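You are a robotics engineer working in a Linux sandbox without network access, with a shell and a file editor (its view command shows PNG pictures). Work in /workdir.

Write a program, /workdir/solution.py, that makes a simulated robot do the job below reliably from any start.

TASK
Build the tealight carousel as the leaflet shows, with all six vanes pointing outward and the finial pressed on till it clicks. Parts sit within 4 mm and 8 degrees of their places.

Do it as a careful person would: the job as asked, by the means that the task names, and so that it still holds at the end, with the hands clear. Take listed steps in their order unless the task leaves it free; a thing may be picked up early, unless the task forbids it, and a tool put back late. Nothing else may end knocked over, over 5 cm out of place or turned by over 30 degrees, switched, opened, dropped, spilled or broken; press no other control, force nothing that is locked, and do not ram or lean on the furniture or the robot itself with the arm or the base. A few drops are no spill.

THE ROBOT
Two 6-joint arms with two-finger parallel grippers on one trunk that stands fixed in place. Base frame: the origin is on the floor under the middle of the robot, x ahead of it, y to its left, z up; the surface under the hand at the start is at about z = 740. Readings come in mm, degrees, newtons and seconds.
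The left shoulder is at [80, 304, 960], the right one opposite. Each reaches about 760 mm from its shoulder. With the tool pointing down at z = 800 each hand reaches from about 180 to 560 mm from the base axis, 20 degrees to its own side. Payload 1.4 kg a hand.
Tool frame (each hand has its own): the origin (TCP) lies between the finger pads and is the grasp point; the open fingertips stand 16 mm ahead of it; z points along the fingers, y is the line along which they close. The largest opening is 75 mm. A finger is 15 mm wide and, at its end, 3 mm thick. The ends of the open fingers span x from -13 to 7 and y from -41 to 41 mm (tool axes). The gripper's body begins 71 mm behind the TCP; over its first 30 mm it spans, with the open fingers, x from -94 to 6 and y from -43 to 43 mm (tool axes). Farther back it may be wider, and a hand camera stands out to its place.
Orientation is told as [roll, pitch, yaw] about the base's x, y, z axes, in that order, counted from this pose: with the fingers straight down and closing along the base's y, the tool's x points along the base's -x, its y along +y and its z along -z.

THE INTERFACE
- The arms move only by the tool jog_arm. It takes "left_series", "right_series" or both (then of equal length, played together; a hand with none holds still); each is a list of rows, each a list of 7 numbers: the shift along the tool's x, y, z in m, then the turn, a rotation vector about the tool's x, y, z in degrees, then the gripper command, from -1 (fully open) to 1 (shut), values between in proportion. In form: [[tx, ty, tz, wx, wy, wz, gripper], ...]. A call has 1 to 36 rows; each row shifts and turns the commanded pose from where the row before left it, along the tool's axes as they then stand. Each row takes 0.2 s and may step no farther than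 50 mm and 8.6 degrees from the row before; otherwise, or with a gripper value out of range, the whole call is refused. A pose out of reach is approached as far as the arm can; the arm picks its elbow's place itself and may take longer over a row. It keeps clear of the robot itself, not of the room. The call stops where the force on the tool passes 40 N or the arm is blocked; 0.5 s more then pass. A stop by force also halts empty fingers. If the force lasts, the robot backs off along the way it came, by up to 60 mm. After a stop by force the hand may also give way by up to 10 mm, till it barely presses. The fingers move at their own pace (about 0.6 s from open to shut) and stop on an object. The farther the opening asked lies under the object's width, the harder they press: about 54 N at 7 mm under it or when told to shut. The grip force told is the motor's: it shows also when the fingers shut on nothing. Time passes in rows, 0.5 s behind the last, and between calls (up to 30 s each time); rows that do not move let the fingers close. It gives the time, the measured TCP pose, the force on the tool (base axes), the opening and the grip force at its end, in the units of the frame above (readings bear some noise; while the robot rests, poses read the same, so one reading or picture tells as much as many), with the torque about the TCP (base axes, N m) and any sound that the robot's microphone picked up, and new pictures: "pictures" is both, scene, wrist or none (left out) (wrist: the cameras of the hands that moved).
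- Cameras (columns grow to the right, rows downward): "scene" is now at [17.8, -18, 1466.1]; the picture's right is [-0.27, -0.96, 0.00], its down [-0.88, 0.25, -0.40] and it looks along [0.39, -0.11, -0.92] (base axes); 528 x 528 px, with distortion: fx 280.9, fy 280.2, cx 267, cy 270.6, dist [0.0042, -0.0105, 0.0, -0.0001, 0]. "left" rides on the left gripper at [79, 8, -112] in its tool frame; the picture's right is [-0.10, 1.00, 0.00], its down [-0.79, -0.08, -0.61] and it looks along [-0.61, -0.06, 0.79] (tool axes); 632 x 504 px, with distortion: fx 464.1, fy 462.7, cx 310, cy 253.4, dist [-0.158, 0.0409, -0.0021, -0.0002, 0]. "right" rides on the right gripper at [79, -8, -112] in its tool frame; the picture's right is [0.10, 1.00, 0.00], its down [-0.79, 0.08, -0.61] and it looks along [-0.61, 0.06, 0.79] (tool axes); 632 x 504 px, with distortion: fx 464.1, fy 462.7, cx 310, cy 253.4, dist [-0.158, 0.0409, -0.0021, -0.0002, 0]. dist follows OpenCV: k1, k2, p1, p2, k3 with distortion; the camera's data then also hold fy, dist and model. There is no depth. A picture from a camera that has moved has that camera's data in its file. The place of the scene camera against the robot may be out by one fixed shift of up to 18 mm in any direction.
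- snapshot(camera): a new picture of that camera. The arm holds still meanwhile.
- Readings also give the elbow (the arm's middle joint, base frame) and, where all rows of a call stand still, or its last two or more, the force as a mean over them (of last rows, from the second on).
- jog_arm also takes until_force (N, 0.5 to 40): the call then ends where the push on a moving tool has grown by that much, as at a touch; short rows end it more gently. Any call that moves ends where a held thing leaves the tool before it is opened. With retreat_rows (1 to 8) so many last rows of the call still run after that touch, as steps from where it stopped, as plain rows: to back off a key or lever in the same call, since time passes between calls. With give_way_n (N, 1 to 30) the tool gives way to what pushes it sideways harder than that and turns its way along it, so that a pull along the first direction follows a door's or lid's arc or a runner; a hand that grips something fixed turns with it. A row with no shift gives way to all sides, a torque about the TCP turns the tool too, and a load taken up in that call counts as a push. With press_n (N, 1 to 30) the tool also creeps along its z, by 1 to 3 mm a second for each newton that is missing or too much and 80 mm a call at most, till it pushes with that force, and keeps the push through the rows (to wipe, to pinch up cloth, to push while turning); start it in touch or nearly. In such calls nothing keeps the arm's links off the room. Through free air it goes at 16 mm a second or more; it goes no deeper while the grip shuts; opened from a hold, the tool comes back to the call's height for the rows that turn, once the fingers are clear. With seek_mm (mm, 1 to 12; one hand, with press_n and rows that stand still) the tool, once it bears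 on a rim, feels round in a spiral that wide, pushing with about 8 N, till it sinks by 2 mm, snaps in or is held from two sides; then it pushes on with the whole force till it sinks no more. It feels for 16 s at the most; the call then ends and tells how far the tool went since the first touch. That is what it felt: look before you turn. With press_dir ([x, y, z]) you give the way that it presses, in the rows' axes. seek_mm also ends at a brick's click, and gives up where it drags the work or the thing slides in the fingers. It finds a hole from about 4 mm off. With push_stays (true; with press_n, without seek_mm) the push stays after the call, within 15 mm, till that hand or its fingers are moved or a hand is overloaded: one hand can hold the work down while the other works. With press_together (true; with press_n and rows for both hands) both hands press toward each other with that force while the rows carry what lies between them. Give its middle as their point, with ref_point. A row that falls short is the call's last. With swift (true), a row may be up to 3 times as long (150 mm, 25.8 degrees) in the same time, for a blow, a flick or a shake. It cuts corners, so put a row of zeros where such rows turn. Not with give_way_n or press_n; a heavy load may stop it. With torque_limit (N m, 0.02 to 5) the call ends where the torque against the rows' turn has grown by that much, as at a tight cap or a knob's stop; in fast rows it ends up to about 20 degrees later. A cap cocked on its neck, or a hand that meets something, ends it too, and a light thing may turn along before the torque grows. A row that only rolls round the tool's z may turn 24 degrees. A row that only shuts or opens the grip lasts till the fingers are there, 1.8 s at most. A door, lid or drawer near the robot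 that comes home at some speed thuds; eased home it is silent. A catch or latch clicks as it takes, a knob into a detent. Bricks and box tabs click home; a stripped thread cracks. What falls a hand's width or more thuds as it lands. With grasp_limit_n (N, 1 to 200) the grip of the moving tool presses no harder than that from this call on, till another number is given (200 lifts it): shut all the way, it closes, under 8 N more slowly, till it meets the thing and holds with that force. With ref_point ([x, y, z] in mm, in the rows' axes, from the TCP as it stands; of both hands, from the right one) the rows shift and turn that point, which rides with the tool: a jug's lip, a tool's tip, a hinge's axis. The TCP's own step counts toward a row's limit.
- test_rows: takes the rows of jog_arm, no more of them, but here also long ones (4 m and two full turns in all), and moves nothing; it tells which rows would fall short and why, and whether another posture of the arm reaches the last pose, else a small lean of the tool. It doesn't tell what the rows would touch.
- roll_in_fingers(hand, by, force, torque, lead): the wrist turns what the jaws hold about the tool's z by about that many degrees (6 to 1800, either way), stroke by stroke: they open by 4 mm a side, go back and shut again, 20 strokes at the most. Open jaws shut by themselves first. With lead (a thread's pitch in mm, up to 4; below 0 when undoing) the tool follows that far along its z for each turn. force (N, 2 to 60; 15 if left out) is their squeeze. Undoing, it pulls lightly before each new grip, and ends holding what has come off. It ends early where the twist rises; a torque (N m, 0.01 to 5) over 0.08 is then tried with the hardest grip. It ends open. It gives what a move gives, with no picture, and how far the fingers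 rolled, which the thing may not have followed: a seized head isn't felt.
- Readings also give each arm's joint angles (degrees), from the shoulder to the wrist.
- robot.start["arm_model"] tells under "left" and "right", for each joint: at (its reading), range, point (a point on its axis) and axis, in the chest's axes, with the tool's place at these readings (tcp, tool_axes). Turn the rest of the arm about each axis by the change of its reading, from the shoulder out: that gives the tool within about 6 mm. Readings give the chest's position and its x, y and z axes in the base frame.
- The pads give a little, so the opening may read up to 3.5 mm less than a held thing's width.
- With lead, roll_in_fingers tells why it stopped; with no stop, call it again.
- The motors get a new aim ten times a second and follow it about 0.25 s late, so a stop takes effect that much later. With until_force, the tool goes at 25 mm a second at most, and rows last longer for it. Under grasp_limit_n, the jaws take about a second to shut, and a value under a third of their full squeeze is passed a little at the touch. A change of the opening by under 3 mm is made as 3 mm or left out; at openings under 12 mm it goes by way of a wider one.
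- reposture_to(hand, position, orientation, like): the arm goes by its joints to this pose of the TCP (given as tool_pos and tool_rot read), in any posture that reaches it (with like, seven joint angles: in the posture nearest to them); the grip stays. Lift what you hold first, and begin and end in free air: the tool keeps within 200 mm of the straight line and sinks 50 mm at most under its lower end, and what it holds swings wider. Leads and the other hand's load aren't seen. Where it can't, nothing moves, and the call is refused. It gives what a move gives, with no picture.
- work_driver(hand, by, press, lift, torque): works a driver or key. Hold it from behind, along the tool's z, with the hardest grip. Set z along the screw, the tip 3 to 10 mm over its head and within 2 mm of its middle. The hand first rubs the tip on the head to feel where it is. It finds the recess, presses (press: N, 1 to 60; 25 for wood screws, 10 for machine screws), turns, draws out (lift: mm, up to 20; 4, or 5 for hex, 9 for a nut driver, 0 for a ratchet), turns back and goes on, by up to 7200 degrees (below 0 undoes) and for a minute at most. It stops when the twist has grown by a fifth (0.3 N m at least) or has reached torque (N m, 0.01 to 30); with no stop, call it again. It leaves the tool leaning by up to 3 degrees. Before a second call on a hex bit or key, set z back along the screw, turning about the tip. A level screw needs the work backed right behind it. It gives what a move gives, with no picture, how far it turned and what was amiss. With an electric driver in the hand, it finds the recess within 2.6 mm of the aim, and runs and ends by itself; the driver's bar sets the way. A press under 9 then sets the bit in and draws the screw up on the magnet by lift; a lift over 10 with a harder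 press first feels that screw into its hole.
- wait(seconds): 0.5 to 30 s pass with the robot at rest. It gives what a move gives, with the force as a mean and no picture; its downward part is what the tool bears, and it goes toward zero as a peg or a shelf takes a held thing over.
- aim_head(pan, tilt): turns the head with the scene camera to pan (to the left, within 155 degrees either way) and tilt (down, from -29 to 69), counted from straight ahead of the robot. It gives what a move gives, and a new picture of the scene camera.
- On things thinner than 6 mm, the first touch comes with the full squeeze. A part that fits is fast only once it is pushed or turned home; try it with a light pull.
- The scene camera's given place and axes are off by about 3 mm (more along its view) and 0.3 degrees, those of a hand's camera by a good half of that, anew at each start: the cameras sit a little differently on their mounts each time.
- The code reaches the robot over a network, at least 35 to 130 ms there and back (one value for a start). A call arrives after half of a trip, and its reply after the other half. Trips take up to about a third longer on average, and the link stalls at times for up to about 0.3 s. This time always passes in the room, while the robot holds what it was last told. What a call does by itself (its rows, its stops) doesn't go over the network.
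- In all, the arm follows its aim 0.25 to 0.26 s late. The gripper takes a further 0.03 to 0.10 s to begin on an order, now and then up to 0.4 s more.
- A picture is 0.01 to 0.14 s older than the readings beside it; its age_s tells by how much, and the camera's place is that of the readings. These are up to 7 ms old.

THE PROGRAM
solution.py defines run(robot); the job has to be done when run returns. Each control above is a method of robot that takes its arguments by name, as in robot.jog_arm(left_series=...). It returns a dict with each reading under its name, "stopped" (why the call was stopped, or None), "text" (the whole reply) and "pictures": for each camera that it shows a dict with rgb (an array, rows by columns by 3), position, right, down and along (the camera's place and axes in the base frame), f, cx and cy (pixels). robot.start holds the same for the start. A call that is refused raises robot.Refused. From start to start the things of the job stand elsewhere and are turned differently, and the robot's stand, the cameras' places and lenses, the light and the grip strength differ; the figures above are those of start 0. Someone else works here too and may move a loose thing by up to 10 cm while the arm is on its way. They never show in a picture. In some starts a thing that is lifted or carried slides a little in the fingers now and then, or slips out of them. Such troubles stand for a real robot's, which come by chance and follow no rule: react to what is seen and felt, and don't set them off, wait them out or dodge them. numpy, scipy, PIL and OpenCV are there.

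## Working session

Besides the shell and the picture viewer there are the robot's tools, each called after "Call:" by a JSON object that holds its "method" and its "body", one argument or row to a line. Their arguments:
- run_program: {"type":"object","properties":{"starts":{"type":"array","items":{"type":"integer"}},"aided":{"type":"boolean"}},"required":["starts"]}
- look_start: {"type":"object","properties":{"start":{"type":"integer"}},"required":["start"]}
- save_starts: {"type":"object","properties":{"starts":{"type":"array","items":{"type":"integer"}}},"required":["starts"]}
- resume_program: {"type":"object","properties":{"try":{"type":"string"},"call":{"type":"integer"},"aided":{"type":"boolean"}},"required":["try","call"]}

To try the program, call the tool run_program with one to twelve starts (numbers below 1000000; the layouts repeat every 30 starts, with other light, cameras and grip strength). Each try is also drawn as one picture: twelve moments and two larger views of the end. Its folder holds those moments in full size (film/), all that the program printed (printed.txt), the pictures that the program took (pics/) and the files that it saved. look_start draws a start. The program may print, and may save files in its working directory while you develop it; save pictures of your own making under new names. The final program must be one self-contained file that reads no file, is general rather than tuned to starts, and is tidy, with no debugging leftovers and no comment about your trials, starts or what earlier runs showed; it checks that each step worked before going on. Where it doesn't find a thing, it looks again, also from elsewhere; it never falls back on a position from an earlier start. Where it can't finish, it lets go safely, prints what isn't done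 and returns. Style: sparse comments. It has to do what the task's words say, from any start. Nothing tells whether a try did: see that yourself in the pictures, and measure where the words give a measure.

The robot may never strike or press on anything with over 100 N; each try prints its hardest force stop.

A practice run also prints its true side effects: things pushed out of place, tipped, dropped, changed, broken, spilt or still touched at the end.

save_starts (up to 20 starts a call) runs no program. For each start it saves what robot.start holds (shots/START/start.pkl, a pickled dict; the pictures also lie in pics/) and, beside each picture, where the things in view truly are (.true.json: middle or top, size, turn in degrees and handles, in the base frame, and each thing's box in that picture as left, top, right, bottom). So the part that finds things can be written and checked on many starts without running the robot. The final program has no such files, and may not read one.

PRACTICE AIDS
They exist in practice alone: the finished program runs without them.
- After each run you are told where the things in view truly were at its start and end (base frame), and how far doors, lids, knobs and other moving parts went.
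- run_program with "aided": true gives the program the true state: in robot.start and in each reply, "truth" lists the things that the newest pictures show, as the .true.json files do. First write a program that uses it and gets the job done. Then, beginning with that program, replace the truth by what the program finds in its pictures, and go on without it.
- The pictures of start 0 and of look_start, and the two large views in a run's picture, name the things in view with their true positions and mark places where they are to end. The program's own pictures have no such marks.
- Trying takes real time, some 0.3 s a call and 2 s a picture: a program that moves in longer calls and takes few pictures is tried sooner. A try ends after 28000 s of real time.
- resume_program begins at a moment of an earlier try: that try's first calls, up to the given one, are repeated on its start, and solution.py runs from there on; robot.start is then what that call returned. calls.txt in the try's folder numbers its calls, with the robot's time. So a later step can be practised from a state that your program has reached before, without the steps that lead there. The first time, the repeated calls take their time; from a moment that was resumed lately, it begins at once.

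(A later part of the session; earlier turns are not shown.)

```bash
cd /workdir && cat src/vision.py src/shapes.py
```

```text
# Cues: how the colour changes towards the inside of an outline.
PLAIN, LIGHTER, DARKER, REDDER = (0, 0, 0), (1, 1, 1), (-1, -1, -1), (1, -1, 0)
# Paints: log red/green, log blue/green and log green against the mat, as mean and width.
MAT, WHITE, RED, WALNUT, BEECH, BRASS, FIR = range(7)
PAINTS = [((0, 0, -0.05), (0.04, 0.045, 0.4)), ((0.13, 0.07, 0.52), (0.06, 0.12, 0.22)),
          ((0.92, -0.05, -0.75), (0.17, 0.12, 0.45)), ((0.42, -0.11, -0.65), (0.08, 0.07, 0.4)),
          ((0.37, -0.26, 0.02), (0.07, 0.09, 0.27)), ((0.48, -0.8, -0.5), (0.14, 0.25, 0.6)),
          ((-0.19, -0.28, -0.4), (0.07, 0.07, 0.3))]


class Shape:
    """Sharp edges, turned flanks and convex solids of a part, in its own frame."""

    def __init__(self, step=1.5):
        self.step = step
        self.marks = np.zeros((0, 9))
        self.flanks = np.zeros((0, 8))
        self.balls = np.zeros((0, 4))
        self.solids, self.corners, self.paints = [], [], []

    def mark(self, pts, tangents, cue):
        rows = np.c_[pts, np.broadcast_to(tangents, pts.shape), np.broadcast_to(cue, pts.shape)]
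        self.marks = np.vstack([self.marks, rows])

    def line(self, a, b, cue=PLAIN):
        a, b = np.asarray(a, float), np.asarray(b, float)
        n = max(1, int(np.linalg.norm(b - a) / self.step) - 1)
        self.mark(a + np.outer(np.arange(1, n + 1) / (n + 1), b - a), unit(b - a), cue)

    def outline(self, pts, cue=PLAIN):
        for a, b in zip(pts, np.roll(pts, -1, axis=0)):
            self.line(a, b, cue)

    def circle(self, r, z, at=(0, 0), cue=PLAIN):
        n = max(16, int(2 * math.pi * r / self.step))
        a = np.arange(n) * 2 * math.pi / n
        self.mark(np.c_[at[0] + r * np.cos(a), at[1] + r * np.sin(a), np.full(n, z)], np.c_[-np.sin(a), np.cos(a), 0 * a], cue)

    def solid(self, pts, paint=None):
        pts = np.asarray(pts, float)
        self.solids.append(np.unique(np.round(ConvexHull(pts).equations, 4), axis=0))
        self.corners.append(pts)
        self.paints.append(paint)
        self.balls = np.vstack([self.balls, np.r_[pts.mean(0), np.linalg.norm(pts - pts.mean(0), axis=1).max()]])

    def prism(self, low, high, paint=None, edges="low high side"):
        self.solid(np.vstack([low, high]), paint)
        if "low" in edges:
            self.outline(low)
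        if "high" in edges:
            self.outline(high)
        if "side" in edges:
            for a, b in zip(low, high):
                self.line(a, b)

    def box(self, xs, ys, zs, paint=None, edges="low high side", turn=0):
        self.prism(rectangle(xs, ys, zs[0], turn), rectangle(xs, ys, zs[1], turn), paint, edges)

    def turned(self, profile, paint=None, rims=(), at=(0, 0), cue=PLAIN, flanks=True):
        """A body of revolution from (radius, height) pairs; rims lists the corners that show as circles."""
        a = np.arange(14) * math.pi / 7
        for (r0, z0), (r1, z1) in zip(profile, profile[1:]):
            if z1 - z0 < 0.01:
                continue
            self.solid([(at[0] + r * math.cos(t), at[1] + r * math.sin(t), z) for r, z in ((r0, z0), (r1, z1)) for t in a], paint)
            if flanks:
                n = max(1, int((z1 - z0) / self.step))
                t = (np.arange(n) + 0.5) / n
                rows = np.c_[np.tile(at, (n, 1)), z0 + t * (z1 - z0), r0 + t * (r1 - r0), np.tile([(r1 - r0) / (z1 - z0), *cue], (n, 1))]
                self.flanks = np.vstack([self.flanks, rows])
        for k in rims:
            self.circle(*profile[k], at)

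    def edges(self, eye):
        """Rows of point, direction and cue for the edges as seen from the eye."""
        x, y, z, r, slope = self.flanks[:, :5].T
        dx, dy = eye[0] - x, eye[1] - y
        c = (r + slope * (eye[2] - z)) / np.maximum(np.hypot(dx, dy), 1e-6)
        rows = [self.marks]
        for sign in (-1, 1):
            a = np.arctan2(dy, dx) + sign * np.arccos(np.clip(c, -1, 1))
            tangents = sign * np.c_[slope * np.cos(a), slope * np.sin(a), np.ones(len(a))]
            rows.append(np.c_[x + r * np.cos(a), y + r * np.sin(a), z, tangents, self.flanks[:, 5:]][np.abs(c) < 0.97])
        return np.vstack(rows)

    def distances(self, pts):
        """Roughly how far the points lie outside each solid."""
        return np.array([(pts @ planes[:, :3].T + planes[:, 3]).max(1) for planes in self.solids])

    @cached_property
    def skin(self):
        """Points spread over the solids' surfaces."""
        pts, spacing = [], 4.0
        for corners in self.corners:
            for a, b, c in corners[ConvexHull(corners).simplices]:
                n = int(max(np.linalg.norm([b - a, c - b, a - c], axis=1)) / spacing) + 1
                u, v = np.nonzero(np.tri(n + 1)[::-1])
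                pts.append(a + np.outer(u / n, b - a) + np.outer(v / n, c - a))
        pts = np.vstack(pts)
        return pts[np.unique(np.round(pts / spacing), axis=0, return_index=True)[1]]

    def hides(self, eye, pts, swell=-0.12):
        """Which of the points lie behind this shape's solids."""
        hidden = np.zeros(len(pts), bool)
        rays = pts - eye
        towards = self.balls[:, :3] - eye
        along = towards @ rays.T / np.linalg.norm(rays, axis=1)
        close = (towards ** 2).sum(1)[:, None] - along ** 2 < (self.balls[:, 3:] + max(swell, 0)) ** 2
        for k in np.nonzero(close.any(1))[0]:
            planes, near = self.solids[k], np.nonzero(close[k])[0]
            gap = planes[:, :3] @ eye + planes[:, 3] - swell
            rate = rays[near] @ planes[:, :3].T
            t = -gap / np.where(np.abs(rate) < 1e-9, 1e-9, rate)
            enter = np.where(rate < 0, t, 0).max(1)
            leave = np.where(rate >= 0, t, 1).min(1)
            hidden[near[np.maximum(enter, 0) < np.minimum(leave, 1)]] = True
        return hidden


def rectangle(xs, ys, z, turn=0):
    return np.array([(xs[0], ys[0], z), (xs[1], ys[0], z), (xs[1], ys[1], z), (xs[0], ys[1], z)], float) @ rz(turn).T


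class Picture:
    """A camera picture with its lens, its colour gradients and its paints."""

    def __init__(self, data):
        self.rgb = np.asarray(data["rgb"])
        self.height, self.width = self.rgb.shape[:2]
        self.focal = np.array([data["f"], data.get("fy", data["f"])], float)
        self.centre = np.array([data["cx"], data["cy"]], float)
        self.dist = np.zeros(5) if data.get("dist") is None else np.asarray(data["dist"], float)
        u, _, vt = np.linalg.svd(np.array([data["right"], data["down"], data["along"]], float).T)
        self.read = pose(u @ vt, data["position"])
        self.soft = cv2.GaussianBlur(self.rgb.astype(np.float32), (0, 0), 0.7)
        self.gradients = self.paints = None

    def project(self, pts):
        """Pixels of points in the camera frame, and which of them fall in the picture."""
        depth = np.maximum(pts[..., 2], 1.0)
        x, y = pts[..., 0] / depth, pts[..., 1] / depth
        r2 = x * x + y * y
        k1, k2, p1, p2, k3 = self.dist
        k = 1 + r2 * (k1 + r2 * (k2 + r2 * k3))
        uv = np.stack([x * k + 2 * p1 * x * y + p2 * (r2 + 2 * x * x), y * k + 2 * p2 * x * y + p1 * (r2 + 2 * y * y)], -1)
        uv = uv * self.focal + self.centre
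        inside = (uv[..., 0] > 3) & (uv[..., 0] < self.width - 4) & (uv[..., 1] > 3) & (uv[..., 1] < self.height - 4)
        return uv, inside & (pts[..., 2] > 20) & (r2 < 2.2)

    def rays(self, uv):
        K = np.array([[self.focal[0], 0, self.centre[0]], [0, self.focal[1], self.centre[1]], [0, 0, 1]])
        xy = cv2.undistortPointsIter(np.asarray(uv, float).reshape(-1, 1, 2), K, self.dist, None, None, (3, 20, 1e-6))
        return np.c_[xy.reshape(-1, 2), np.ones(len(xy))]

    def paint_shares(self):
        """How likely each pixel shows each paint, judged against the mat's colour."""
        if self.paints is None:
            red, green, blue = np.log(self.soft + 8).transpose(2, 0, 1)
            tones = np.dstack([red - green, blue - green, green])
            greenish = (np.abs(green - (red + blue) / 2 - 0.135) < 0.06) & (np.abs(red - blue - 0.09) < 0.26)
            tones -= np.median(tones[greenish], axis=0) if greenish.mean() > 0.02 else [-0.1, -0.14, np.median(green)]
            likely = np.array([np.exp(-0.5 * (((tones - mean) / width) ** 2).sum(-1)) for mean, width in np.float32(PAINTS)])
            self.paints = likely / (likely.sum(0) + 0.003)
        return self.paints

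    def silhouette(self, T, shape, paint=None):
        """The pixels that a shape, or its solids of one paint, cover; T takes it into the camera frame."""
        mask = np.zeros((self.height, self.width), np.uint8)
        for corners, own in zip(shape.corners, shape.paints):
            pts = apply(T, corners)
            if paint in (None, own) and pts[:, 2].min() > 5:
                pts[:, :2] = np.clip(pts[:, :2], -1.1 * pts[:, 2:], 1.1 * pts[:, 2:])
                cv2.fillConvexPoly(mask, cv2.convexHull(np.int32(self.project(pts)[0].round())), 1)
        return mask

    def edge_strength(self, uv, normals, cues):
        """How much more the colour changes across than along the given edges, from 0 to 1."""
        if self.gradients is None:
            tone = cv2.GaussianBlur(np.log(self.soft + 25), (0, 0), 0.7)
            self.gradients = cv2.Sobel(tone, -1, 1, 0, scale=1 / 8), cv2.Sobel(tone, -1, 0, 1, scale=1 / 8)
        uv = uv.astype(np.float32)
        gx, gy = (cv2.remap(g, uv[..., 0], uv[..., 1], cv2.INTER_LINEAR) for g in self.gradients)
        nx, ny = (normals[:, k, None].astype(np.float32) for k in (0, 1))
        across, along = gx * nx + gy * ny, gx * ny - gy * nx
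        net = np.maximum(np.sqrt((across ** 2).sum(-1)) - 1.5 * np.sqrt((along ** 2).sum(-1)) - 0.004, 0)
        return net / (net + 0.03) * ((across * cues.astype(np.float32)).sum(-1) >= 0)

    def find_edges(self, uv, normals, cues, reach):
        """Offset along the normal to the likeliest edge at each point, and its weight."""
        half = int(math.ceil(reach)) + 2
        steps = np.arange(-half, half + 0.1, 0.5)
        tangents = normals[:, ::-1] * [1, -1]
        profile = 0
        for side in (-1.5, 0, 1.5):
            grid = ((uv + side * tangents)[:, None] + steps[None, :, None] * normals[:, None]).astype(np.float32)
            profile = profile + cv2.remap(self.soft, grid[..., 0], grid[..., 1], cv2.INTER_CUBIC, borderMode=cv2.BORDER_REPLICATE) / 3
        change = profile[:, 2:] - profile[:, :-2]
        slope = np.linalg.norm(change, axis=2)
        ratio = (change / (profile[:, 1:-1] + 25))[:, 1:-1]
        contrast = np.linalg.norm(ratio, axis=2) * ((ratio * cues[:, None]).sum(2) >= 0)
        a, b, c = slope[:, :-2], slope[:, 1:-1], slope[:, 2:]
        offset = steps[2:-2] + 0.25 * (a - c) / np.minimum(a - 2 * b + c, -1e-6) * ((b > a) & (b >= c))
        weight = np.clip((contrast - 0.012) / (contrast + 0.03), 0, 1) * ((b > a) & (b >= c) & (b > 2.2) & (np.abs(offset) <= reach))
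        best = np.argmax(weight * np.exp(-(offset / (0.9 * reach)) ** 2), axis=1)
        rows = np.arange(len(uv))
        return offset[rows, best], weight[rows, best]


class Fit:
    """Poses of hands and parts, adjusted together until their edges match the pictures."""

    def __init__(self):
        self.poses, self.free, self.shapes, self.blockers = {}, [], {}, []
        self.views, self.ties, self.scores, self.evidence = [], [], {}, {}

    def add(self, name, T, shape=None, spread=None, parent=None, rest=None):
        """A body; with spread (mm x3, degrees x3, its own axes) it may move that far from its rest against its parent."""
        self.poses[name] = T.copy()
        if shape is not None:
            self.shapes[name] = shape
        if spread is not None:
            if rest is None:
                rest = T if parent is None else inv(self.poses[parent]) @ T
            self.free.append(name)
            self.tie(name, parent, rest, spread)

    def tie(self, name, parent, rest, spread):
        self.ties.append((name, parent, inv(rest), 1 / np.r_[spread[:3], np.radians(spread[3:])]))

    def block(self, name, shape, swell=1.0):
        self.blockers.append((name, shape, swell))

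    def view(self, picture, carrier, mount):
        self.views.append((picture, carrier, mount))

    def camera(self, view):
        return self.poses[view[1]] @ view[2]

    def samples(self, view, name, spacing=3.0):
        """The visible edge points of a body, thinned out to an even spacing in the picture."""
        eye, T = self.camera(view)[:3, 3], self.poses[name]
        marks = self.shapes[name].edges(apply(inv(T), eye))
        uv, normals, ok = self.imaged(view, name, marks)
        keep = np.nonzero(ok)[0]
        for other, shape, swell in [(n, s, -0.12 if n == name else 0.3) for n, s in self.shapes.items()] + self.blockers:
            if len(keep) and (other != name or swell < 0):
                back = inv(self.poses[other])
                keep = keep[~shape.hides(apply(back, eye), apply(back @ T, marks[keep, :3]), swell)]
        cells = np.floor(uv[keep] / spacing) @ [2, 4000] + (np.abs(normals[keep, 0]) > 0.7)
        return marks[keep[np.unique(cells, return_index=True)[1]]]

    def imaged(self, view, name, marks):
        T = inv(self.camera(view)) @ self.poses[name]
        uv, ok = view[0].project(apply(T, marks[:, :3]))
        along = view[0].project(apply(T, marks[:, :3] + 0.1 * marks[:, 3:6]))[0] - uv
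        size = np.linalg.norm(along, axis=1)
        return uv, along[:, ::-1] * [1, -1] / np.maximum(size, 1e-9)[:, None], ok & (size > 0.02)

    def indexed(self):
        return {name: 6 * k for k, name in enumerate(self.free)}

    def prior(self):
        index = self.indexed()
        H, g = np.zeros((6 * len(index),) * 2), np.zeros(6 * len(index))
        for tie in self.ties:
            miss, J = self.tie_rows(tie, index)
            H += J.T @ J
            g += J.T @ miss
        return H, g

    def step(self, delta):
        for name, k in self.indexed().items():
            self.poses[name] = nudged(self.poses[name], delta[k:k + 6])

    def search(self, names=None, views=None):
        """Coarse match: patches of edges vote over their shifts, and the poses that suit them best are taken."""
        index = self.indexed()
        H, g = self.prior()
        for (number, name), (Hb, gb) in self.evidence.items():
            if names is not None and name not in names:
                H = H + Hb
        cover = np.linalg.inv(H)
        patches = []
        for view in self.views if views is None else views:
            for name in self.shapes if names is None else names:
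                marks = self.samples(view, name, 4.0) if name in self.shapes else []
                if len(marks) < 8:
                    continue
                marks = marks[::1 + len(marks) // 320]
                uv, normals, _ = self.imaged(view, name, marks)
                size = np.clip(np.ptp(uv, axis=0).max() / 3.5, 30, 80)
                cells = np.floor((uv - uv.min(0)) / size) @ [1, 100]
                for cell in np.unique(cells):
                    own = cells == cell
                    middle = np.tile(marks[own].mean(0), (2, 1))
                    J = self.edge_rows(view, name, middle, np.zeros((2, 2)), np.eye(2), index)[1]
                    reach = int(np.clip(2.8 * np.sqrt(np.diag(J @ cover @ J.T).max()), 4, 48))
                    span = np.arange(-reach, reach + 1.0)
                    shifts = np.stack(np.meshgrid(span, span), -1).reshape(-1, 1, 2)
                    votes = view[0].edge_strength(uv[own] + shifts, normals[own], marks[own, 6:]).sum(1)
                    patches.append((J, reach, votes.reshape(len(span), -1).astype(np.float32)))
        if not patches:
            return self
        root = np.linalg.cholesky(cover)
        axes = root @ np.linalg.svd(np.vstack([p[0] for p in patches]) @ root, full_matrices=False)[2].T[:, :18]
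        random = np.random.default_rng(0)
        best = np.zeros((1, axes.shape[1]))
        gain = np.sqrt(np.mean([np.sum((J @ axes) ** 2, axis=0) for J, _, _ in patches], axis=0))
        for blur in (None, 4, 3, 2, 2, 1, 1, 0, 0):
            jitter = 1.0 if blur is None else np.minimum((blur + 0.8) / np.maximum(gain, 1e-6), 0.5)
            count = 6000 if blur is None else 1800
            tries = np.vstack([best, best[random.integers(len(best), size=count)] + jitter * random.normal(size=(count, len(gain)))])
            score = -0.25 * (tries ** 2).sum(1)
            for J, reach, votes in patches:
                if blur != 0:
                    width = 4 if blur is None else blur
                    votes = cv2.GaussianBlur(cv2.dilate(votes, np.ones((width + 1 | 1,) * 2, np.uint8)), (0, 0), 0.5 * width)
                at = (tries @ (J @ axes).T + reach).astype(np.float32)
                score += cv2.remap(votes, at[None, :, 0], at[None, :, 1], cv2.INTER_LINEAR)[0]
            best = tries[np.argsort(-score)[:200 if blur is None or blur > 2 else 60]]
        self.step(axes @ best[0])
        return self

    def solve(self, reaches=(3, 2.5, 2, 1.5), names=None):
        """Fine match of the named bodies' edges, each within so many pixels."""
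        index = self.indexed()
        for turn, reach in enumerate(reaches):
            if turn % 2 == 0:
                sets = [(k, name, self.samples(view, name)) for k, view in enumerate(self.views)
                        for name in self.shapes if names is None or name in names]
                sets = [s for s in sets if len(s[2]) > 3]
            found = []
            for k, name, marks in sets:
                uv, normals, _ = self.imaged(self.views[k], name, marks)
                offset, weight = self.views[k][0].find_edges(uv, normals, marks[:, 6:], reach)
                found.append((uv + offset[:, None] * normals, normals, weight))
            for _ in range(2):
                H, g = self.prior()
                self.scores, self.evidence = {}, {}
                for (k, name, marks), (goal, normals, weight) in zip(sets, found):
                    miss, J = self.edge_rows(self.views[k], name, marks, goal, normals, index)
                    w = weight / (1 + (miss / (0.4 * reach)) ** 2) ** 2 / max(1.0, 0.4 * reach) ** 2
                    self.evidence[k, name] = J.T @ (J * w[:, None]), J.T @ (miss * w)
                    H += self.evidence[k, name][0]
                    g += self.evidence[k, name][1]
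                    self.scores[k, name] = int(np.sum((np.abs(miss) < 0.8) & (weight > 0.25))), len(miss)
                self.step(np.linalg.solve(H, g))
        self.cover = np.linalg.inv(H)
        return self

    def edge_rows(self, view, name, marks, goal, normals, index):
        picture, carrier, mount = view
        T = inv(self.camera(view)) @ self.poses[name]
        seen = apply(T, marks[:, :3])
        uv = picture.project(seen)[0]
        grad = np.stack([((picture.project(seen + 0.01 * e)[0] - uv) * normals).sum(1) * 100 for e in np.eye(3)], 1)
        J = np.zeros((len(marks), 6 * len(index)))
        if name in index:
            own = grad @ T[:3, :3]
            J[:, index[name]:index[name] + 6] += np.c_[own, np.cross(marks[:, :3], own)]
        if carrier in index:
            own = grad @ mount[:3, :3].T
            J[:, index[carrier]:index[carrier] + 6] -= np.c_[own, np.cross(apply(mount, seen), own)]
        return ((goal - uv) * normals).sum(1), J

    def tie_rows(self, tie, index):
        name, parent, back, weight = tie
        relative = self.poses[name] if parent is None else inv(self.poses[parent]) @ self.poses[name]
        error = back @ relative
        J = np.zeros((6, 6 * len(index)))
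        own = np.eye(6)
        own[:3, :3] = error[:3, :3]
        if name in index:
            J[:, index[name]:index[name] + 6] = own
        if parent in index:
            J[:, index[parent]:index[parent] + 6] = -own @ adjoint(inv(relative))
        return -twist(error) * weight, J * weight[:, None]

    def match(self, name, view=None):
        """The share of a body's visible edge points that were found, and their number."""
        hits, count = np.sum([(0, 0)] + [s for (k, n), s in self.scores.items() if n == name and view in (None, k)], axis=0)
        return hits / max(count, 1), count


def adjoint(T):
    R, (x, y, z) = T[:3, :3], T[:3, 3]
    return np.block([[R, np.array([[0, -z, y], [z, 0, -x], [-y, x, 0]]) @ R], [np.zeros((3, 3)), R]])
SLAB, RING_TOP = 22.0, 28.2
RINGS = [(x, y) for x in (66, -66) for y in (-56, 56)]
POST_SPAN, POST_LENGTH, TENON = 80.0, 168.0, 14.0
SHOULDER, PIN_TOP = 193.0, 238.0
HUB_HEIGHT, SOCKET_RADIUS, SOCKET_TOP = 36.0, 36.0, 16.0


def base_shape():
    s = Shape(2.0)
    s.box((-95, 95), (-100, 100), (0, SLAB), WALNUT, "high side")
    for at in RINGS:
        s.circle(19.5, RING_TOP, at, DARKER)
        s.circle(22.5, RING_TOP, at, LIGHTER)
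        for k in range(12):
            bar = rectangle((19.9, 21.7), (-5.6, 5.6), 0, 30 * k) + [*at, 0]
            s.prism(bar + [0, 0, SLAB], bar + [0, 0, RING_TOP - 0.3], BRASS, "")
    s.circle(3.25, SLAB, cue=DARKER)
    for y in (-POST_SPAN, POST_SPAN):
        s.circle(4.2, SLAB, (0, y), DARKER)
    return s


def tealight_shape():
    s = Shape(1.0)
    s.turned([(19, 0), (19, 13)], rims=(0,))
    s.turned([(19, 13), (19, 16)], WHITE, flanks=False)
    s.circle(18.7, 16, cue=LIGHTER)
    return s


def turntable_shape():
    s = Shape()
    s.turned([(2, 0), (3, 1.5), (3, 21.8)])
    s.turned([(46, 21.8), (46, 27)], WHITE, (0, 1))
    s.turned([(4.4, 27), (4.4, SHOULDER)], BEECH, (1,))
    s.turned([(2.85, SHOULDER), (2.85, PIN_TOP - 2), (1.85, PIN_TOP)], BRASS, (2,))
    for k in range(3):
        at = (rz(120 * k) @ [30, 0, 0])[:2]
        s.turned([(11.7, 33.7), (6.3, 47)], FIR, (0,), at)
        s.turned([(9.6, 47), (4, 62)], FIR, at=at)
        s.turned([(6.3, 62), (0.2, 78.4)], FIR, at=at)
    return s


def post_shape():
    s = Shape(1.0)
    body = [(8, TENON), (8, 29.5), (5.65, 34), (7.2, 40), (5.8, 46), (6.5, 58), (7.4, 71), (7.6, 84)]
    s.turned(body + [(r, POST_LENGTH - z) for r, z in body[-2::-1]], RED, (0, 14), cue=REDDER)
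    tenon = [(3, 0), (4, 1.5), (4, TENON)]
    s.turned(tenon, rims=(0,))
    s.turned([(r, POST_LENGTH - z) for r, z in tenon[::-1]], rims=(2,))
    return s


def beam_shape():
    s = Shape(2.0)
    s.box((-13, 13), (-96, 96), (0, 12), WALNUT)
    s.circle(5.2, 12, cue=DARKER)
    for y in (-POST_SPAN, POST_SPAN):
        s.circle(4.3, 12, (0, y), DARKER)
    return s


def hub_shape():
    s = Shape(1.0)
    s.turned([(11, 0), (11, HUB_HEIGHT)], WALNUT, (1,))
    s.circle(3.1, HUB_HEIGHT, cue=DARKER)
    for turn in range(0, 360, 60):
        s.box((SOCKET_RADIUS - 9, SOCKET_RADIUS + 9), (-9, 9), (0, SOCKET_TOP), WALNUT, turn=turn)
        s.outline(rectangle((SOCKET_RADIUS - 4.2, SOCKET_RADIUS + 4.2), (-4.2, 4.2), SOCKET_TOP, turn), DARKER)
        s.box((8, SOCKET_RADIUS - 8), (-5, 5), (2, 12.5), WALNUT, "high", turn)
    return s


def vane_shape():
    s = Shape(1.0)
    s.box((-6.6, 6.6), (-6.5, 6.5), (0, 18.2), BEECH)
    s.box((-4, 4), (-4, 4), (-12.5, 0), edges="side")
    s.prism(rectangle((-3, 3), (-3, 3), -14), rectangle((-4, 4), (-4, 4), -12.5), edges="low")
    half = [(5, 4.4), (66.1, 25.75), (75.85, 17.05)]
    rim = [(u, -w) for u, w in half] + [(79, 0)] + half[::-1]
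    blade = pose(ry(0.6) @ rx(28.3), (0, 0, 10.7))
    s.prism(*[apply(blade, [(u, w, z) for u, w in rim]) for z in (-1.3, 1.3)], BEECH, "low high")
    return s


def finial_shape():
    s = Shape(0.8)
    s.turned([(8.7, 0), (8.7, 12), (10, 16.4), (8, 23), (0.3, 31.5)], RED, (0,), cue=REDDER)
    return s


def hand_shape(opening, side):
    """Fingers and gripper body in the tool frame, with the edges that the hand's own camera sees."""
    s = Shape(1.0)
    levels = [(16.2, 6.6, -5, 2.3), (1.2, 7.4, -18.3, 4.1), (-12.3, 8.1, -26.8, 5.8), (-46.8, 10, -48.6, 18), (-63.9, 10.9, -59.5, 18.5)]
    for sign in (-1, 1):
        slices = np.array([[(x, sign * (opening / 2 + y), z) for x, y in ((front, 0), (back, 0), (back, thick), (front, thick))]
                           for z, back, front, thick in levels])
        s.solid(np.vstack(slices[:3]))
        s.solid(np.vstack(slices[2:]))
        for a, b in (((0, 0), (0, 1)), ((0, 0), (1, 0)), ((1, 0), (2, 0)), ((0, 2), (2, 2)), ((2, 2), (3, 2))):
            s.line(slices[a], slices[b])
        if (sign > 0) == (side == "right"):
            s.line(slices[4, 1], slices[4, 2])
        else:
            s.line((10, sign * (opening / 2 - 23), -65.5), (10, sign * (opening / 2 - 2), -65.5))
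    s.box((-94, 10), (-opening / 2 - 22, opening / 2 + 22), (-76, -65.6), edges="")
    s.box((-94, 8), (-45, 45), (-100, -71), edges="")
    s.box((-79, -9), (-35, 35), (-200, -100), edges="")
    return s


def hand_balls(opening):
    """Balls (centre, radius) that fill the hand and its camera."""
    balls = [(79, 0, -112, 30), (45, 0, -118, 12), (15, 0, -125, 14), (-44, 0, -125, 40)]
    for z, thick in ((14, 2.5), (9, 3.2), (3, 4), (-4, 5), (-12, 6), (-22, 9.5), (-34, 14), (-48, 18)):
        back, front = 7 - thick / 2, thick / 2 - 7 + 0.68 * (z - 16)
        for x in np.linspace(front, back, int((back - front) / (thick + 2)) + 2):
            balls += [(x, sign * (opening + thick) / 2, z, thick / 2 + 0.5) for sign in (-1, 1)]
    wide = max(35, opening / 2 + 10)
    balls += [(x, y, -77, 13) for x in np.linspace(-84, 0, 7) for y in np.linspace(-wide, wide, 7)]
    return np.array(balls, float)


def holder_shape(top, bottom, radius=None):
    s = Shape()
    if radius:
        s.turned([(radius, bottom), (radius, top)], flanks=False)
    else:
        s.box((-12, 12), (-12, 12), (bottom, top), edges="")
    return s


class Kind:
    """A sort of part: its shape, its symmetry about the upright, and how it stands before it is picked up."""

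    def __init__(self, name, shape, paints, count, period, lift=0.0, holder=None, droop=0.0, sway=0.3):
        self.name, self.shape, self.count, self.period = name, shape, count, period
        self.holder, self.sway = holder, sway
        self.standing = pose(ry(droop), (0, 0, lift))
        self.skin = shape.skin
        self.sparse = self.skin[np.unique(np.round(self.skin / 9), axis=0, return_index=True)[1]]
        self.paint = paints[0]
        self.probes = {paint: self.paint_probes(paint) for paint in paints}

    def paint_probes(self, paint, count=70):
        """Points just inside the solids of one paint, and points beside them."""
        random = np.random.default_rng(0)
        own = np.array([p == paint for p in self.shape.paints])
        near = self.skin[np.abs(self.shape.distances(self.skin)[own].min(0)) < 0.5]
        pts = near[random.integers(len(near), size=3000)]
        inside, beside = pts + random.normal(0, 1, pts.shape), pts + random.normal(0, 6, pts.shape)
        aside = cKDTree(near[:, :2]).query(beside[:, :2])[0]
        return inside[self.shape.distances(inside)[own].min(0) < -0.5][:count], beside[(aside > 4) & (aside < 10)][:count]


BASE = Kind("base", base_shape(), [WALNUT, BRASS], 1, 180, sway=0.1)
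TURNTABLE = Kind("turntable", turntable_shape(), [WHITE, FIR], 1, 120, 3, holder_shape(14, -3, 14), sway=1.2)
HUB = Kind("hub", hub_shape(), [WALNUT], 1, 60)
BEAM = Kind("beam", beam_shape(), [WALNUT], 1, 180, 10)
POST = Kind("post", post_shape(), [RED], 2, 0, 3, holder_shape(14, -3, 14), sway=1.0)
TEALIGHT = Kind("tealight", tealight_shape(), [WHITE], 4, 0)
VANE = Kind("vane", vane_shape(), [BEECH], 6, 360, 18, holder_shape(0, -18), droop=2.6, sway=0.8)
FINIAL = Kind("finial", finial_shape(), [RED], 1, 0)
KINDS = [BASE, TURNTABLE, HUB, BEAM, POST, TEALIGHT, VANE, FINIAL]
```

```bash
cd /workdir && cat src/arm.py src/paths.py
```

```text
# How far the command has to lead each joint, rising and falling, before the joint follows.
LEAD_UP = np.array([0.42, 1.15, 0.62, 0.9, 0.7, 0.85])
LEAD_DOWN = np.array([0.42, 1.6, 1.1, 0.9, 0.7, 0.85])
# Millimetres that a degree of each joint is worth at the hand.
LEVER = np.array([7.0, 7.0, 6.0, 4.5, 4.0, 3.0])
WIDE_OPEN = 75.0


def lead(way):
    return (LEAD_UP - LEAD_DOWN) / 2 + way * (LEAD_UP + LEAD_DOWN) / 2


class Arm:
    """One arm: its readings, the command that it trails, and how far off its camera has found the readings."""

    def __init__(self, robot, side):
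        self.robot, self.side = robot, side
        self.chain = Chain(robot.start, side)
        self.aim = self.chain.ik(self.chain.home)
        self.grip = -1.0
        self.held = self.partner = None
        self.error, self.seen_at = np.eye(4), None
        self.take(robot.start)
        self.calibrate(Picture(robot.start["pictures"][side]))

    def take(self, reply):
        self.reply = reply
        self.read = read_pose(reply, self.side)
        self.q = self.chain.ik(self.read)
        self.opening = float(reply[self.side + "_opening"])
        self.force = np.array(reply[self.side + "_wrist_force"], float)

    def calibrate(self, picture):
        """Places the camera on the hand by the outline of the fingers."""
        self.mount = inv(self.read) @ picture.read
        fit = Fit()
        fit.add("hand", np.eye(4), hand_shape(self.opening, self.side))
        fit.shapes["hand"].balls = np.zeros((0, 4))
        fit.add("camera", self.mount, spread=(1.6, 1.6, 1.6, 0.17, 0.17, 0.17))
        fit.view(picture, "camera", np.eye(4))
        self.calibrated = fit.search().solve().match("hand")[0] > 0.65
        if self.calibrated:
            self.mount = fit.poses["camera"]

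    @property
    def pose(self):
        return self.read @ self.error

    def doubt(self):
        moved = 100 if self.seen_at is None else np.abs(self.q - self.seen_at).max()
        return [min(0.6 + 0.15 * moved, 5)] * 3 + [min(0.2 + 0.05 * moved, 3 if self.seen_at is None else 1.6)] * 3

    def joints_for(self, T):
        return self.chain.ik(T @ inv(self.error))

    def load(self):
        """Points of the held part in the tool frame."""
        return None if self.held is None else apply(self.held.local, self.held.kind.sparse)

    def balls(self, q, opening=None, load=None):
        """Centres and radii of balls that fill forearm, hand and load, for each posture."""
        T, joints = self.chain.frames(q)
        T = T @ self.error
        own = hand_balls(self.opening if opening is None else opening)
        if load is not None:
            own = np.vstack([own, np.c_[load, np.ones(len(load))]])
        along = np.linspace(0, 1, 6)[:, None]
        links = np.concatenate([joints[:, 1:2] + along * (joints[:, 2:3] - joints[:, 1:2]), joints[:, 3:]], 1)
        centres = own[:, :3] @ T[:, :3, :3].transpose(0, 2, 1) + T[:, None, :3, 3]
        return np.concatenate([links, centres], 1), np.r_[np.full(7, 46.0), own[:, 3]]

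    def send(self, aims, **options):
        """Commands a series of postures, one to a row."""
        rows = []
        for aim in aims:
            step = twist(inv(self.chain.fk(self.aim)) @ self.chain.fk(aim))
            count = int(max(np.linalg.norm(step[:3]) / 44, np.linalg.norm(step[3:]) / 0.135)) + 1
            stations = self.chain.fk(np.linspace(self.aim, aim, count + 1))
            steps = [twist(inv(a) @ b) for a, b in zip(stations, stations[1:])]
            rows += [[*map(float, s[:3] / 1000), *map(float, np.degrees(s[3:])), self.grip] for s in steps]
            self.aim = np.array(aim)
        for first in range(0, len(rows), 36):
            reply = self.robot.jog_arm(**{self.side + "_series": rows[first:first + 36]}, **options)
            for arm in (self, self.partner):
                arm.take(reply)
            if reply["stopped"]:
                self.aim = self.q.copy()
                return False
        return True

    def leading(self, path, pace):
        """Aims along a path of postures at so many mm a row, each joint led by its friction."""
        aims = []
        for a, b in zip(path, path[1:]):
            length = np.linalg.norm((b - a) * LEVER)
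            way = np.clip((b - a) / 0.3, -1, 1)
            if not aims:
                aims.append(a + lead(0.7 * way))
            count = int(length / pace + (1 if length < 2 * pace else 2))
            share = np.arange(1, count + 1) / count
            share = share if count < 4 else share - 0.12 * np.sin(2 * np.pi * share)
            aims += [a + s * (b - a) + lead(way) for s in share]
        return aims

    def rest_at(self, aims, goal):
        """Plays the aims, then takes the lead off so that the joints don't creep on."""
        return self.send(aims + [aims[-1], goal + lead(0)])

    def follow(self, path, pace=30.0, free=True):
        path = np.vstack([self.q, path])
        done = self.rest_at(self.leading(path, pace), path[-1])
        if done and free:
            self.resync(0.7 * (np.abs(path[-1] - path[-2]) > 1.5))
        return done

    def resync(self, trust):
        """Corrects the tracked command by where the joints have come to rest in free air."""
        ahead = self.aim - self.q
        ahead += trust * (lead(0) - ahead)
        self.aim = self.q + np.clip(ahead, -LEAD_DOWN - 0.15, LEAD_UP + 0.15)

    def line(self, T, pace=12.0, free=True):
        """Moves the hand straight to a pose."""
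        start = self.pose
        step = np.r_[T[:3, 3] - start[:3, 3], rotvec(start[:3, :3].T @ T[:3, :3])]
        count = int(np.linalg.norm(step[:3]) / 25) + 1
        poses = [pose(start[:3, :3] @ rot(s * step[3:]), start[:3, 3] + s * step[:3]) for s in np.arange(1, count + 1) / count]
        return self.follow(self.joints_for(np.array(poses)), pace, free)

    def approach(self, T, back, point=(0, 0, 0), slack=1.0):
        """Backs off and ramps slowly to a pose; all joints slide, so each stops a repeatable way behind its aim."""
        goal, top = self.joints_for(np.array([T, back]))
        idle = np.abs(goal - top) < 0.4
        ways = np.where(idle, 1 - 2 * (np.arange(64)[:, None] >> np.arange(6) & 1), np.sign(goal - top))
        starts = goal - ways * np.maximum(np.abs(goal - top), slack)
        strays = (self.chain.fk(starts) @ self.error @ np.r_[point, 1])[:, :3] - apply(back, point)
        best = np.argmin(np.linalg.norm(strays, axis=1) - strays[:, 2])
        start, way, top = starts[best], ways[best], np.where(idle, goal, top)
        aims = self.leading([self.q, top], 10) + [start + lead(-way)] * 2
        aims += [q + lead(way) for q in (*np.linspace(start, top, 3), *np.linspace(top, goal, 9)[1:])]
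        return self.rest_at(aims, goal)

    def reach(self, T, back, tolerance, point=(0, 0, 0), tries=4):
        """Brings a point of the hand to its place in free air, approaching afresh until it is near enough."""
        for attempt in range(tries):
            if not self.approach(T, back, point):
                return False
            self.resync(0.6 if attempt else 0.9)
            miss = apply(T, point) - apply(self.pose, point)
            self.note('reach', miss)
            if np.linalg.norm(miss) < tolerance:
                return True
        return False

    def note(self, *args):
        pass

    def fingers(self, opening, **options):
        self.grip = float(np.clip(1 - 2 * opening / WIDE_OPEN, -1, 1))
        self.send([self.aim] * 2, **options)

    def picture(self):
        reply = self.robot.snapshot(camera=self.side)
        return Picture(reply["pictures"][self.side])
TRAVEL_GAP = 24.0


class Room:
    """The free space of one arm among the parts, the bench and the other arm."""

    def __init__(self, bench, arm, ignore=(), alone=False):
        self.arm, self.bench = arm, bench
        solids = bench.solids(but=(arm.held, *ignore))
        self.tree = cKDTree(np.vstack([apply(T, shape.skin) for T, shape in solids]), leafsize=32, balanced_tree=False)
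        other = arm.partner
        self.others = None if alone else other.balls(other.q, load=other.load())

    def clearance(self, q, opening=None, load=None):
        """The least gap around the arm, for each posture."""
        centres, radii = self.arm.balls(q, opening, load)
        gaps = np.minimum(self.bench.headroom(centres), self.tree.query(centres, distance_upper_bound=80)[0])
        gaps = (gaps - radii).min(1)
        return gaps if self.others is None else np.minimum(gaps, self.apart(centres, radii))

    def apart(self, centres, radii):
        gaps = (cdist(centres.reshape(-1, 3), self.others[0][0]) - self.others[1]).min(1)
        return (gaps.reshape(len(centres), -1) - radii).min(1) - 15

    def route(self, goal):
        """A path of postures to the goal that keeps clear of everything, or None."""
        arm, load = self.arm, self.arm.load()
        ends = np.array([arm.q, goal])
        spare = self.clearance(ends, load=load)
        if spare[1] < 0:
            return None

        def free(q):
            away = cdist(q * LEVER, ends * LEVER)
            return self.clearance(q, load=load) >= np.minimum((spare - 2 + 0.15 * away).min(1), TRAVEL_GAP)

        def between(a, b):
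            q = np.linspace(a, b, int(np.linalg.norm((b - a) * LEVER) / 14) + 3)
            return free(q[1::4]).all() and free(q).all()

        if between(*ends):
            return [goal]
        random = np.random.default_rng(0)
        for spread in (1, 2, 3):
            nodes = arm.chain.fk(ends[0] + np.clip(random.uniform(-0.4, 1.4, (500, 1)), 0, 1) * (ends[1] - ends[0]))
            nodes[:, :3, 3] += (random.normal(0, 35, (500, 3)) + [0, 0, 50]) * spread * random.uniform(0.2, 1.3, (500, 1))
            nodes[:, :3, :3] = Rotation.from_rotvec(random.normal(0, 0.08 * spread, (500, 3))).as_matrix() @ nodes[:, :3, :3]
            nodes = arm.chain.ik(nodes)
            nodes = nodes[arm.chain.margin(nodes) > 3]
            nodes = np.vstack([ends, nodes[free(nodes)][:70]])
            costs = cdist(nodes * LEVER, nodes * LEVER) + 60
            costs[0, 1] = costs[1, 0] = 0
            known = set()
            for _ in range(250):
                before = dijkstra(costs, indices=1, return_predecessors=True)[1]
                if before[0] < 0:
                    break
                path = [0]
                while path[-1] != 1:
                    path.append(before[path[-1]])
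                for a, b in zip(path, path[1:]):
                    if (a, b) not in known and not between(nodes[a], nodes[b]):
                        costs[a, b] = costs[b, a] = 0
                        break
                    known.add((a, b))
                else:
                    return nodes[path[1:]]
        return None

    def viewpoint(self, points, beside=None, distances=(220, 270, 340, 420)):
        """A posture from which the camera sees the points, if need be from another side than the eye beside."""
        arm, focus = self.arm, points.mean(0)
        poses, costs = [], []
        for bearing in range(-180, 180, 10):
            for dip in (12, 20, 28, 36, 46, 58):
                sight = rz(bearing) @ ry(dip) @ [1, 0, 0]
                apart = 1 if beside is None else np.linalg.norm(np.cross(sight, unit(focus - beside)))
                for distance in distances:
                    for above in (4, 14):
                        hand = pointing(bearing, 52 - dip + above)
                        hand[:3, 3] = focus - distance * sight - apply(hand, arm.mount[:3, 3])
                        poses.append(hand)
                        costs.append(distance / 10 + 70 * (1 - apart) + abs(dip - 28) / 4)
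        q = arm.joints_for(np.array(poses))
        costs = np.array(costs) - 0.4 * np.minimum(arm.chain.margin(q), 15) + 0.05 * np.abs(q[:, 5])
        order = [k for k in np.argsort(costs) if arm.chain.margin(q[k]) > 4][:160]
        best, least = None, np.inf
        for k in np.array(order, int)[self.clearance(q[order]) > TRAVEL_GAP + 6] if order else []:
            if costs[k] < least:
                cost = costs[k] + 60 * np.mean(self.bench.hidden(apply(poses[k], arm.mount[:3, 3]), points, arm))
                if cost < least:
                    best, least = q[k], cost
        return best
```

```bash
cd /workdir && cat src/bench.py
```

```text
class Part:
    """A part on the bench, in a hand or in its seat: its pose is kept against whatever carries it."""

    def __init__(self, kind, T):
        self.kind, self.shape = kind, kind.shape
        self.holder = kind.holder
        self.attach(None, T, (1.5, 1.5, 0.4, kind.sway, kind.sway, 1.5))

    def attach(self, parent, local, play, seat=None):
        self.parent, self.local, self.play = parent, local, play
        self.rest = local if seat is None else seat

    @property
    def pose(self):
        return self.local if self.parent is None else self.parent.pose @ self.local

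    @property
    def seated(self):
        return isinstance(self.parent, Part)

    @property
    def held(self):
        return isinstance(self.parent, Arm)

    @property
    def leeway(self):
        """How far the part may have got from its place unnoticed, in mm and degrees."""
        if self.held:
            return 4, 0.8, 4, 2, 8, 5
        return (1, 1, 3, 1.5, 1.5, 20) if self.seated else (7, 7, 0.6, 1.5, 1.5, 10)

    def moved(self, local):
        """Takes a measured pose; the pose that is expected next follows it only where the part is free to move."""
        self.local = local
        if self.held:
            self.rest = local
        elif not self.seated or self.kind in (TURNTABLE, HUB):
            place = self.rest[:3, 3] if self.seated else (local[0, 3], local[1, 3], self.rest[2, 3])
            self.rest = pose(rz(heading(local @ inv(self.rest))) @ self.rest[:3, :3], place)


class Bench:
    """What is known of the parts and the hands, kept up to date from the hand cameras."""

    def __init__(self, arms):
        self.arms = arms
        self.parts, self.fixtures = [], []
        self.height = 745.0
        self.frame = self.extent = None

    def all(self, kind):
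        return [part for part in self.parts if part.kind is kind]

    def solids(self, but=()):
        bodies = [(part.pose, shape) for part in self.parts for shape in (part.shape, part.holder) if shape and part not in but]
        return bodies + self.fixtures

    def hidden(self, eye, points, arm):
        """Which points are out of sight from one arm's camera at this place."""
        other = arm.partner
        bodies = self.solids() + [(other.pose, hand_shape(other.opening, other.side))]
        return np.any([shape.hides(apply(inv(T), eye), apply(inv(T), points)) for T, shape in bodies], axis=0)

    def headroom(self, points):
        """The gap to the bench and the robot's trunk; beside the parts counts as cluttered, behind them as walled."""
        x, y, _ = np.moveaxis(apply(inv(self.frame), points), -1, 0)
        low, high = self.extent
        aside = np.maximum(low[1] - y, y - high[1])
        above = points[..., 2] - self.height
        trunk = np.hypot(np.maximum(points[..., 0] - 152, 0), np.maximum(points[..., 2] - 835, 0)) - 6
        return np.min([above, np.maximum(70 - aside, above - 120), high[0] + 65 - x, trunk], axis=0)

    def measure_area(self):
        self.frame = spin(wrap(heading(self.all(BASE)[0].pose), 180))
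        points = np.vstack([apply(inv(self.frame) @ part.pose, part.kind.sparse) for part in self.parts])
        self.extent = points.min(0), points.max(0)

    def model(self, pictures, unsure, astray=()):
        fit = Fit()
        for arm in self.arms:
            fit.add(arm, arm.pose, spread=(7, 7, 7, 2.5, 2.5, 2.5) if arm in astray else arm.doubt() if arm in pictures else None)
            fit.block(arm, hand_shape(arm.opening, arm.side), 1.0 if arm in pictures else 6.0)
        for arm, picture in pictures.items():
            fit.view(picture, arm, arm.mount)
        for part in sorted(self.parts, key=self.depth):
            spread, rest = (unsure[part], part.local) if part in unsure else (part.play, part.rest)
            fit.add(part, part.pose, part.shape, spread, part.parent, rest)
            if part.held:
                fit.ties.pop()
                fit.tie(part.parent, part, inv(rest), spread)
            if part.holder:
                fit.block(part, part.holder, 0.3)
        for number, (T, shape) in enumerate(self.fixtures):
            fit.add(number, T)
            fit.block(number, shape)
        return fit

    def depth(self, part):
        return 1 + self.depth(part.parent) if part.seated else 0

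    def look(self, arms, unsure=None, focus=(), pictures=None):
        """Locates hands and parts in fresh pictures; unsure maps parts to how far off they may be."""
        unsure = unsure or {}
        pictures = pictures or {arm: arm.picture() for arm in arms}
        fit = self.locate(pictures, unsure)
        amiss = [part for part in self.parts if (part.held or part in focus or part in unsure) and self.missed(fit, part, 0.6)]
        astray = [arm for arm in pictures if self.sighting(fit, arm)[0] < 0.55 and self.sighting(fit, arm)[1] > 60]
        if amiss or astray:
            wider = self.locate(pictures, {**unsure, **{part: part.leeway for part in amiss}}, astray)
            fit = max(fit, wider, key=lambda f: sum(hits - 0.3 * count for hits, count in f.scores.values()))
        self.absorb(fit)
        return fit

    def locate(self, pictures, unsure, astray=()):
        fit = self.model(pictures, unsure, astray)
        steady = [part for part in self.parts if part not in unsure and not part.held]
        for view in fit.views:
            if view[1].doubt()[3] > 0.25 or view[1] in astray:
                fit.search(steady, [view])
        for part in sorted(set(self.parts) - set(steady), key=lambda part: (self.depth(part), self.parts.index(part))):
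            fit.solve((3, 2.5), steady).search([part])
            steady.append(part)
        return fit.solve()

    def absorb(self, fit):
        sighted = [arm for arm in self.arms if self.sighting(fit, arm)[0] > 0.5 and self.sighting(fit, arm)[1] > 70]
        for arm in self.arms:
            if arm in sighted or (arm.partner in sighted and arm.held and self.found(fit, arm.held)):
                arm.error, arm.seen_at = inv(arm.read) @ fit.poses[arm], arm.q
        for part in self.parts:
            if self.found(fit, part) and (sighted or part.held):
                part.moved(fit.poses[part] if part.parent is None else inv(fit.poses[part.parent]) @ fit.poses[part])

    @staticmethod
    def sighting(fit, arm):
        """The share of the standing parts' edges that an arm's camera has found, and their number."""
        scores = [score for (k, part), score in fit.scores.items() if fit.views[k][1] is arm and not part.held]
        hits, count = np.sum([(0, 0)] + scores, axis=0)
        return hits / max(count, 1), count

    @staticmethod
    def found(fit, part):
        share, count = fit.match(part)
        return share > 0.5 and count > 12

    @staticmethod
    def missed(fit, part, least=0.4):
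        share, count = fit.match(part)
        return share < least and count > 20

    def discover(self, arm, picture, kinds=KINDS):
        """Adds the missing parts that a picture shows."""
        for kind in kinds:
            if kind is not BASE and not self.all(BASE):
                return
            for T in self.propose(arm, picture, kind) if len(self.all(kind)) < kind.count else []:
                if len(self.all(kind)) < kind.count and self.vacant(kind, T):
                    self.confirm(arm, picture, Part(kind, T))

    def vacant(self, kind, T):
        pts = apply(T, kind.skin[::1 + len(kind.skin) // 150])
        return all(np.mean(part.shape.distances(apply(inv(part.pose), pts)).min(0) < 3) < 0.15 for part in self.parts)

    def open_pixels(self, arm, picture, but=None):
        """Where the picture shows neither a hand nor a known part."""
        back = inv(arm.pose @ arm.mount)
        bodies = [(other.pose, hand_shape(other.opening, other.side)) for other in self.arms] + self.fixtures
        bodies += [(part.pose, shape) for part in self.parts for shape in (part.shape, part.holder) if shape and part is not but]
        covered = np.max([picture.silhouette(back @ T, shape) for T, shape in bodies], axis=0)
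        covered[int(0.83 * picture.height):] = 1
        return cv2.dilate(covered, np.ones((5, 5), np.uint8)) == 0

    def propose(self, arm, picture, kind):
        """Poses on the bench at which a part's paints would explain the picture, best first."""
        camera, shares, clear = arm.pose @ arm.mount, picture.paint_shares(), self.open_pixels(arm, picture)
        random = np.random.default_rng(0)
        standing = shift(z=self.height) @ kind.standing
        probes = {paint: [apply(standing, pts) for pts in pair] for paint, pair in kind.probes.items()}

        def score(places):
            turn = np.exp(1j * places[:, 2:])
            total, seen = 0, 0
            for paint, pair in probes.items():
                for pts, sign in zip(pair, (1, -1)):
                    flat = (pts[:, 0] + 1j * pts[:, 1]) * turn + places[:, :1] + 1j * places[:, 1:2]
                    uv, ok = picture.project(apply(inv(camera), np.stack([flat.real, flat.imag, pts[:, 2] + 0 * flat.real], -1)))
                    u, v = np.int32(uv.round() * ok[..., None]).transpose(2, 0, 1)
                    ok &= clear[v, u]
                    total = total + sign * ((shares[paint][v, u] * ok).sum(1) + (sign < 0) * 2) / (ok.sum(1) + 3)
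                    seen = seen + ok.mean(1)
            return total / len(probes) * np.clip(seen / len(probes) / 1.4, 0, 1)

        paint = kind.paint
        by_mat = cv2.blur(shares[MAT], (61, 61)) > 0.15
        v, u = np.nonzero((shares[paint] > 0.6) & clear & by_mat)
        if len(u) < 25:
            return []
        pick = random.integers(len(u), size=3000)
        rays = picture.rays(np.c_[u[pick], v[pick]]) @ camera[:3, :3].T
        anchors = probes[paint][0][random.integers(len(probes[paint][0]), size=len(pick))]
        hits = camera[:3, 3] + rays * ((anchors[:, 2] - camera[2, 3]) / np.minimum(rays[:, 2], -0.05))[:, None]
        turns = random.uniform(0, math.radians(kind.period), len(pick))
        flat = hits[:, 0] + 1j * hits[:, 1] - (anchors[:, 0] + 1j * anchors[:, 1]) * np.exp(1j * turns)
        places = np.c_[flat.real, flat.imag, turns]
        size = np.linalg.norm(probes[paint][0][:, :2], axis=1).max()
        for step in (8, 5, 3, 2, 1, 0):
            scores = score(places)
            order, best = np.argsort(-scores), []
            while len(order) and len(best) < (kind.count + 2) * (4 if step > 4 else 1):
                best.append(order[0])
                order = order[np.linalg.norm(places[order, :2] - places[order[0], :2], axis=1) > (12 if step > 4 else 25)]
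            leaders, scores = places[best], scores[best]
            jitter = random.normal(size=(1200, 3)) * step * np.array([1, 1, (kind.period > 0) * 1.5 / size])
            places = np.vstack([leaders, leaders[random.integers(len(leaders), size=1200)] + jitter])
        return [pose(rz(math.degrees(turn)), (x, y, 0)) @ standing for (x, y, turn), s in zip(leaders, scores) if s > 0.3]

    def confirm(self, arm, picture, part):
        """Keeps a proposed part if its edges and paints are there."""
        first = part.kind is BASE and arm.seen_at is None
        self.parts.append(part)
        fit = self.model({arm: picture}, {part: (8, 8, 8 if first else 0.5, part.kind.sway, part.kind.sway, 7)})
        fit.tie(part, arm, inv(arm.pose) @ part.pose, (9, 9, 9, 9, 9, 9))
        fit.solve((2.5, 2), self.parts[:-1]).search([part])
        fit.ties.pop()
        fit.solve((5, 4, 3, 2.5, 2, 1.5))
        share, count = fit.match(part)
        back = inv(fit.camera(fit.views[0])) @ fit.poses[part]
        paint = part.kind.paint
        pixels = (picture.silhouette(back, part.shape, paint) > 0)
        shown = pixels & self.open_pixels(arm, picture, part)
        painted = picture.paint_shares()[paint][shown].sum() / max(shown.sum(), 1)
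        good = share > 0.68 and count > 20 and painted > 0.45 and shown.sum() > 0.55 * pixels.sum()
        self.note(part, share, count, painted, shown.sum() / max(pixels.sum(), 1), good)
        if not good:
            self.parts.pop()
            return
        if first:
            self.height = part.rest[2, 3] = fit.poses[part][2, 3]
        self.absorb(fit)

    def note(self, *args):
        pass
```

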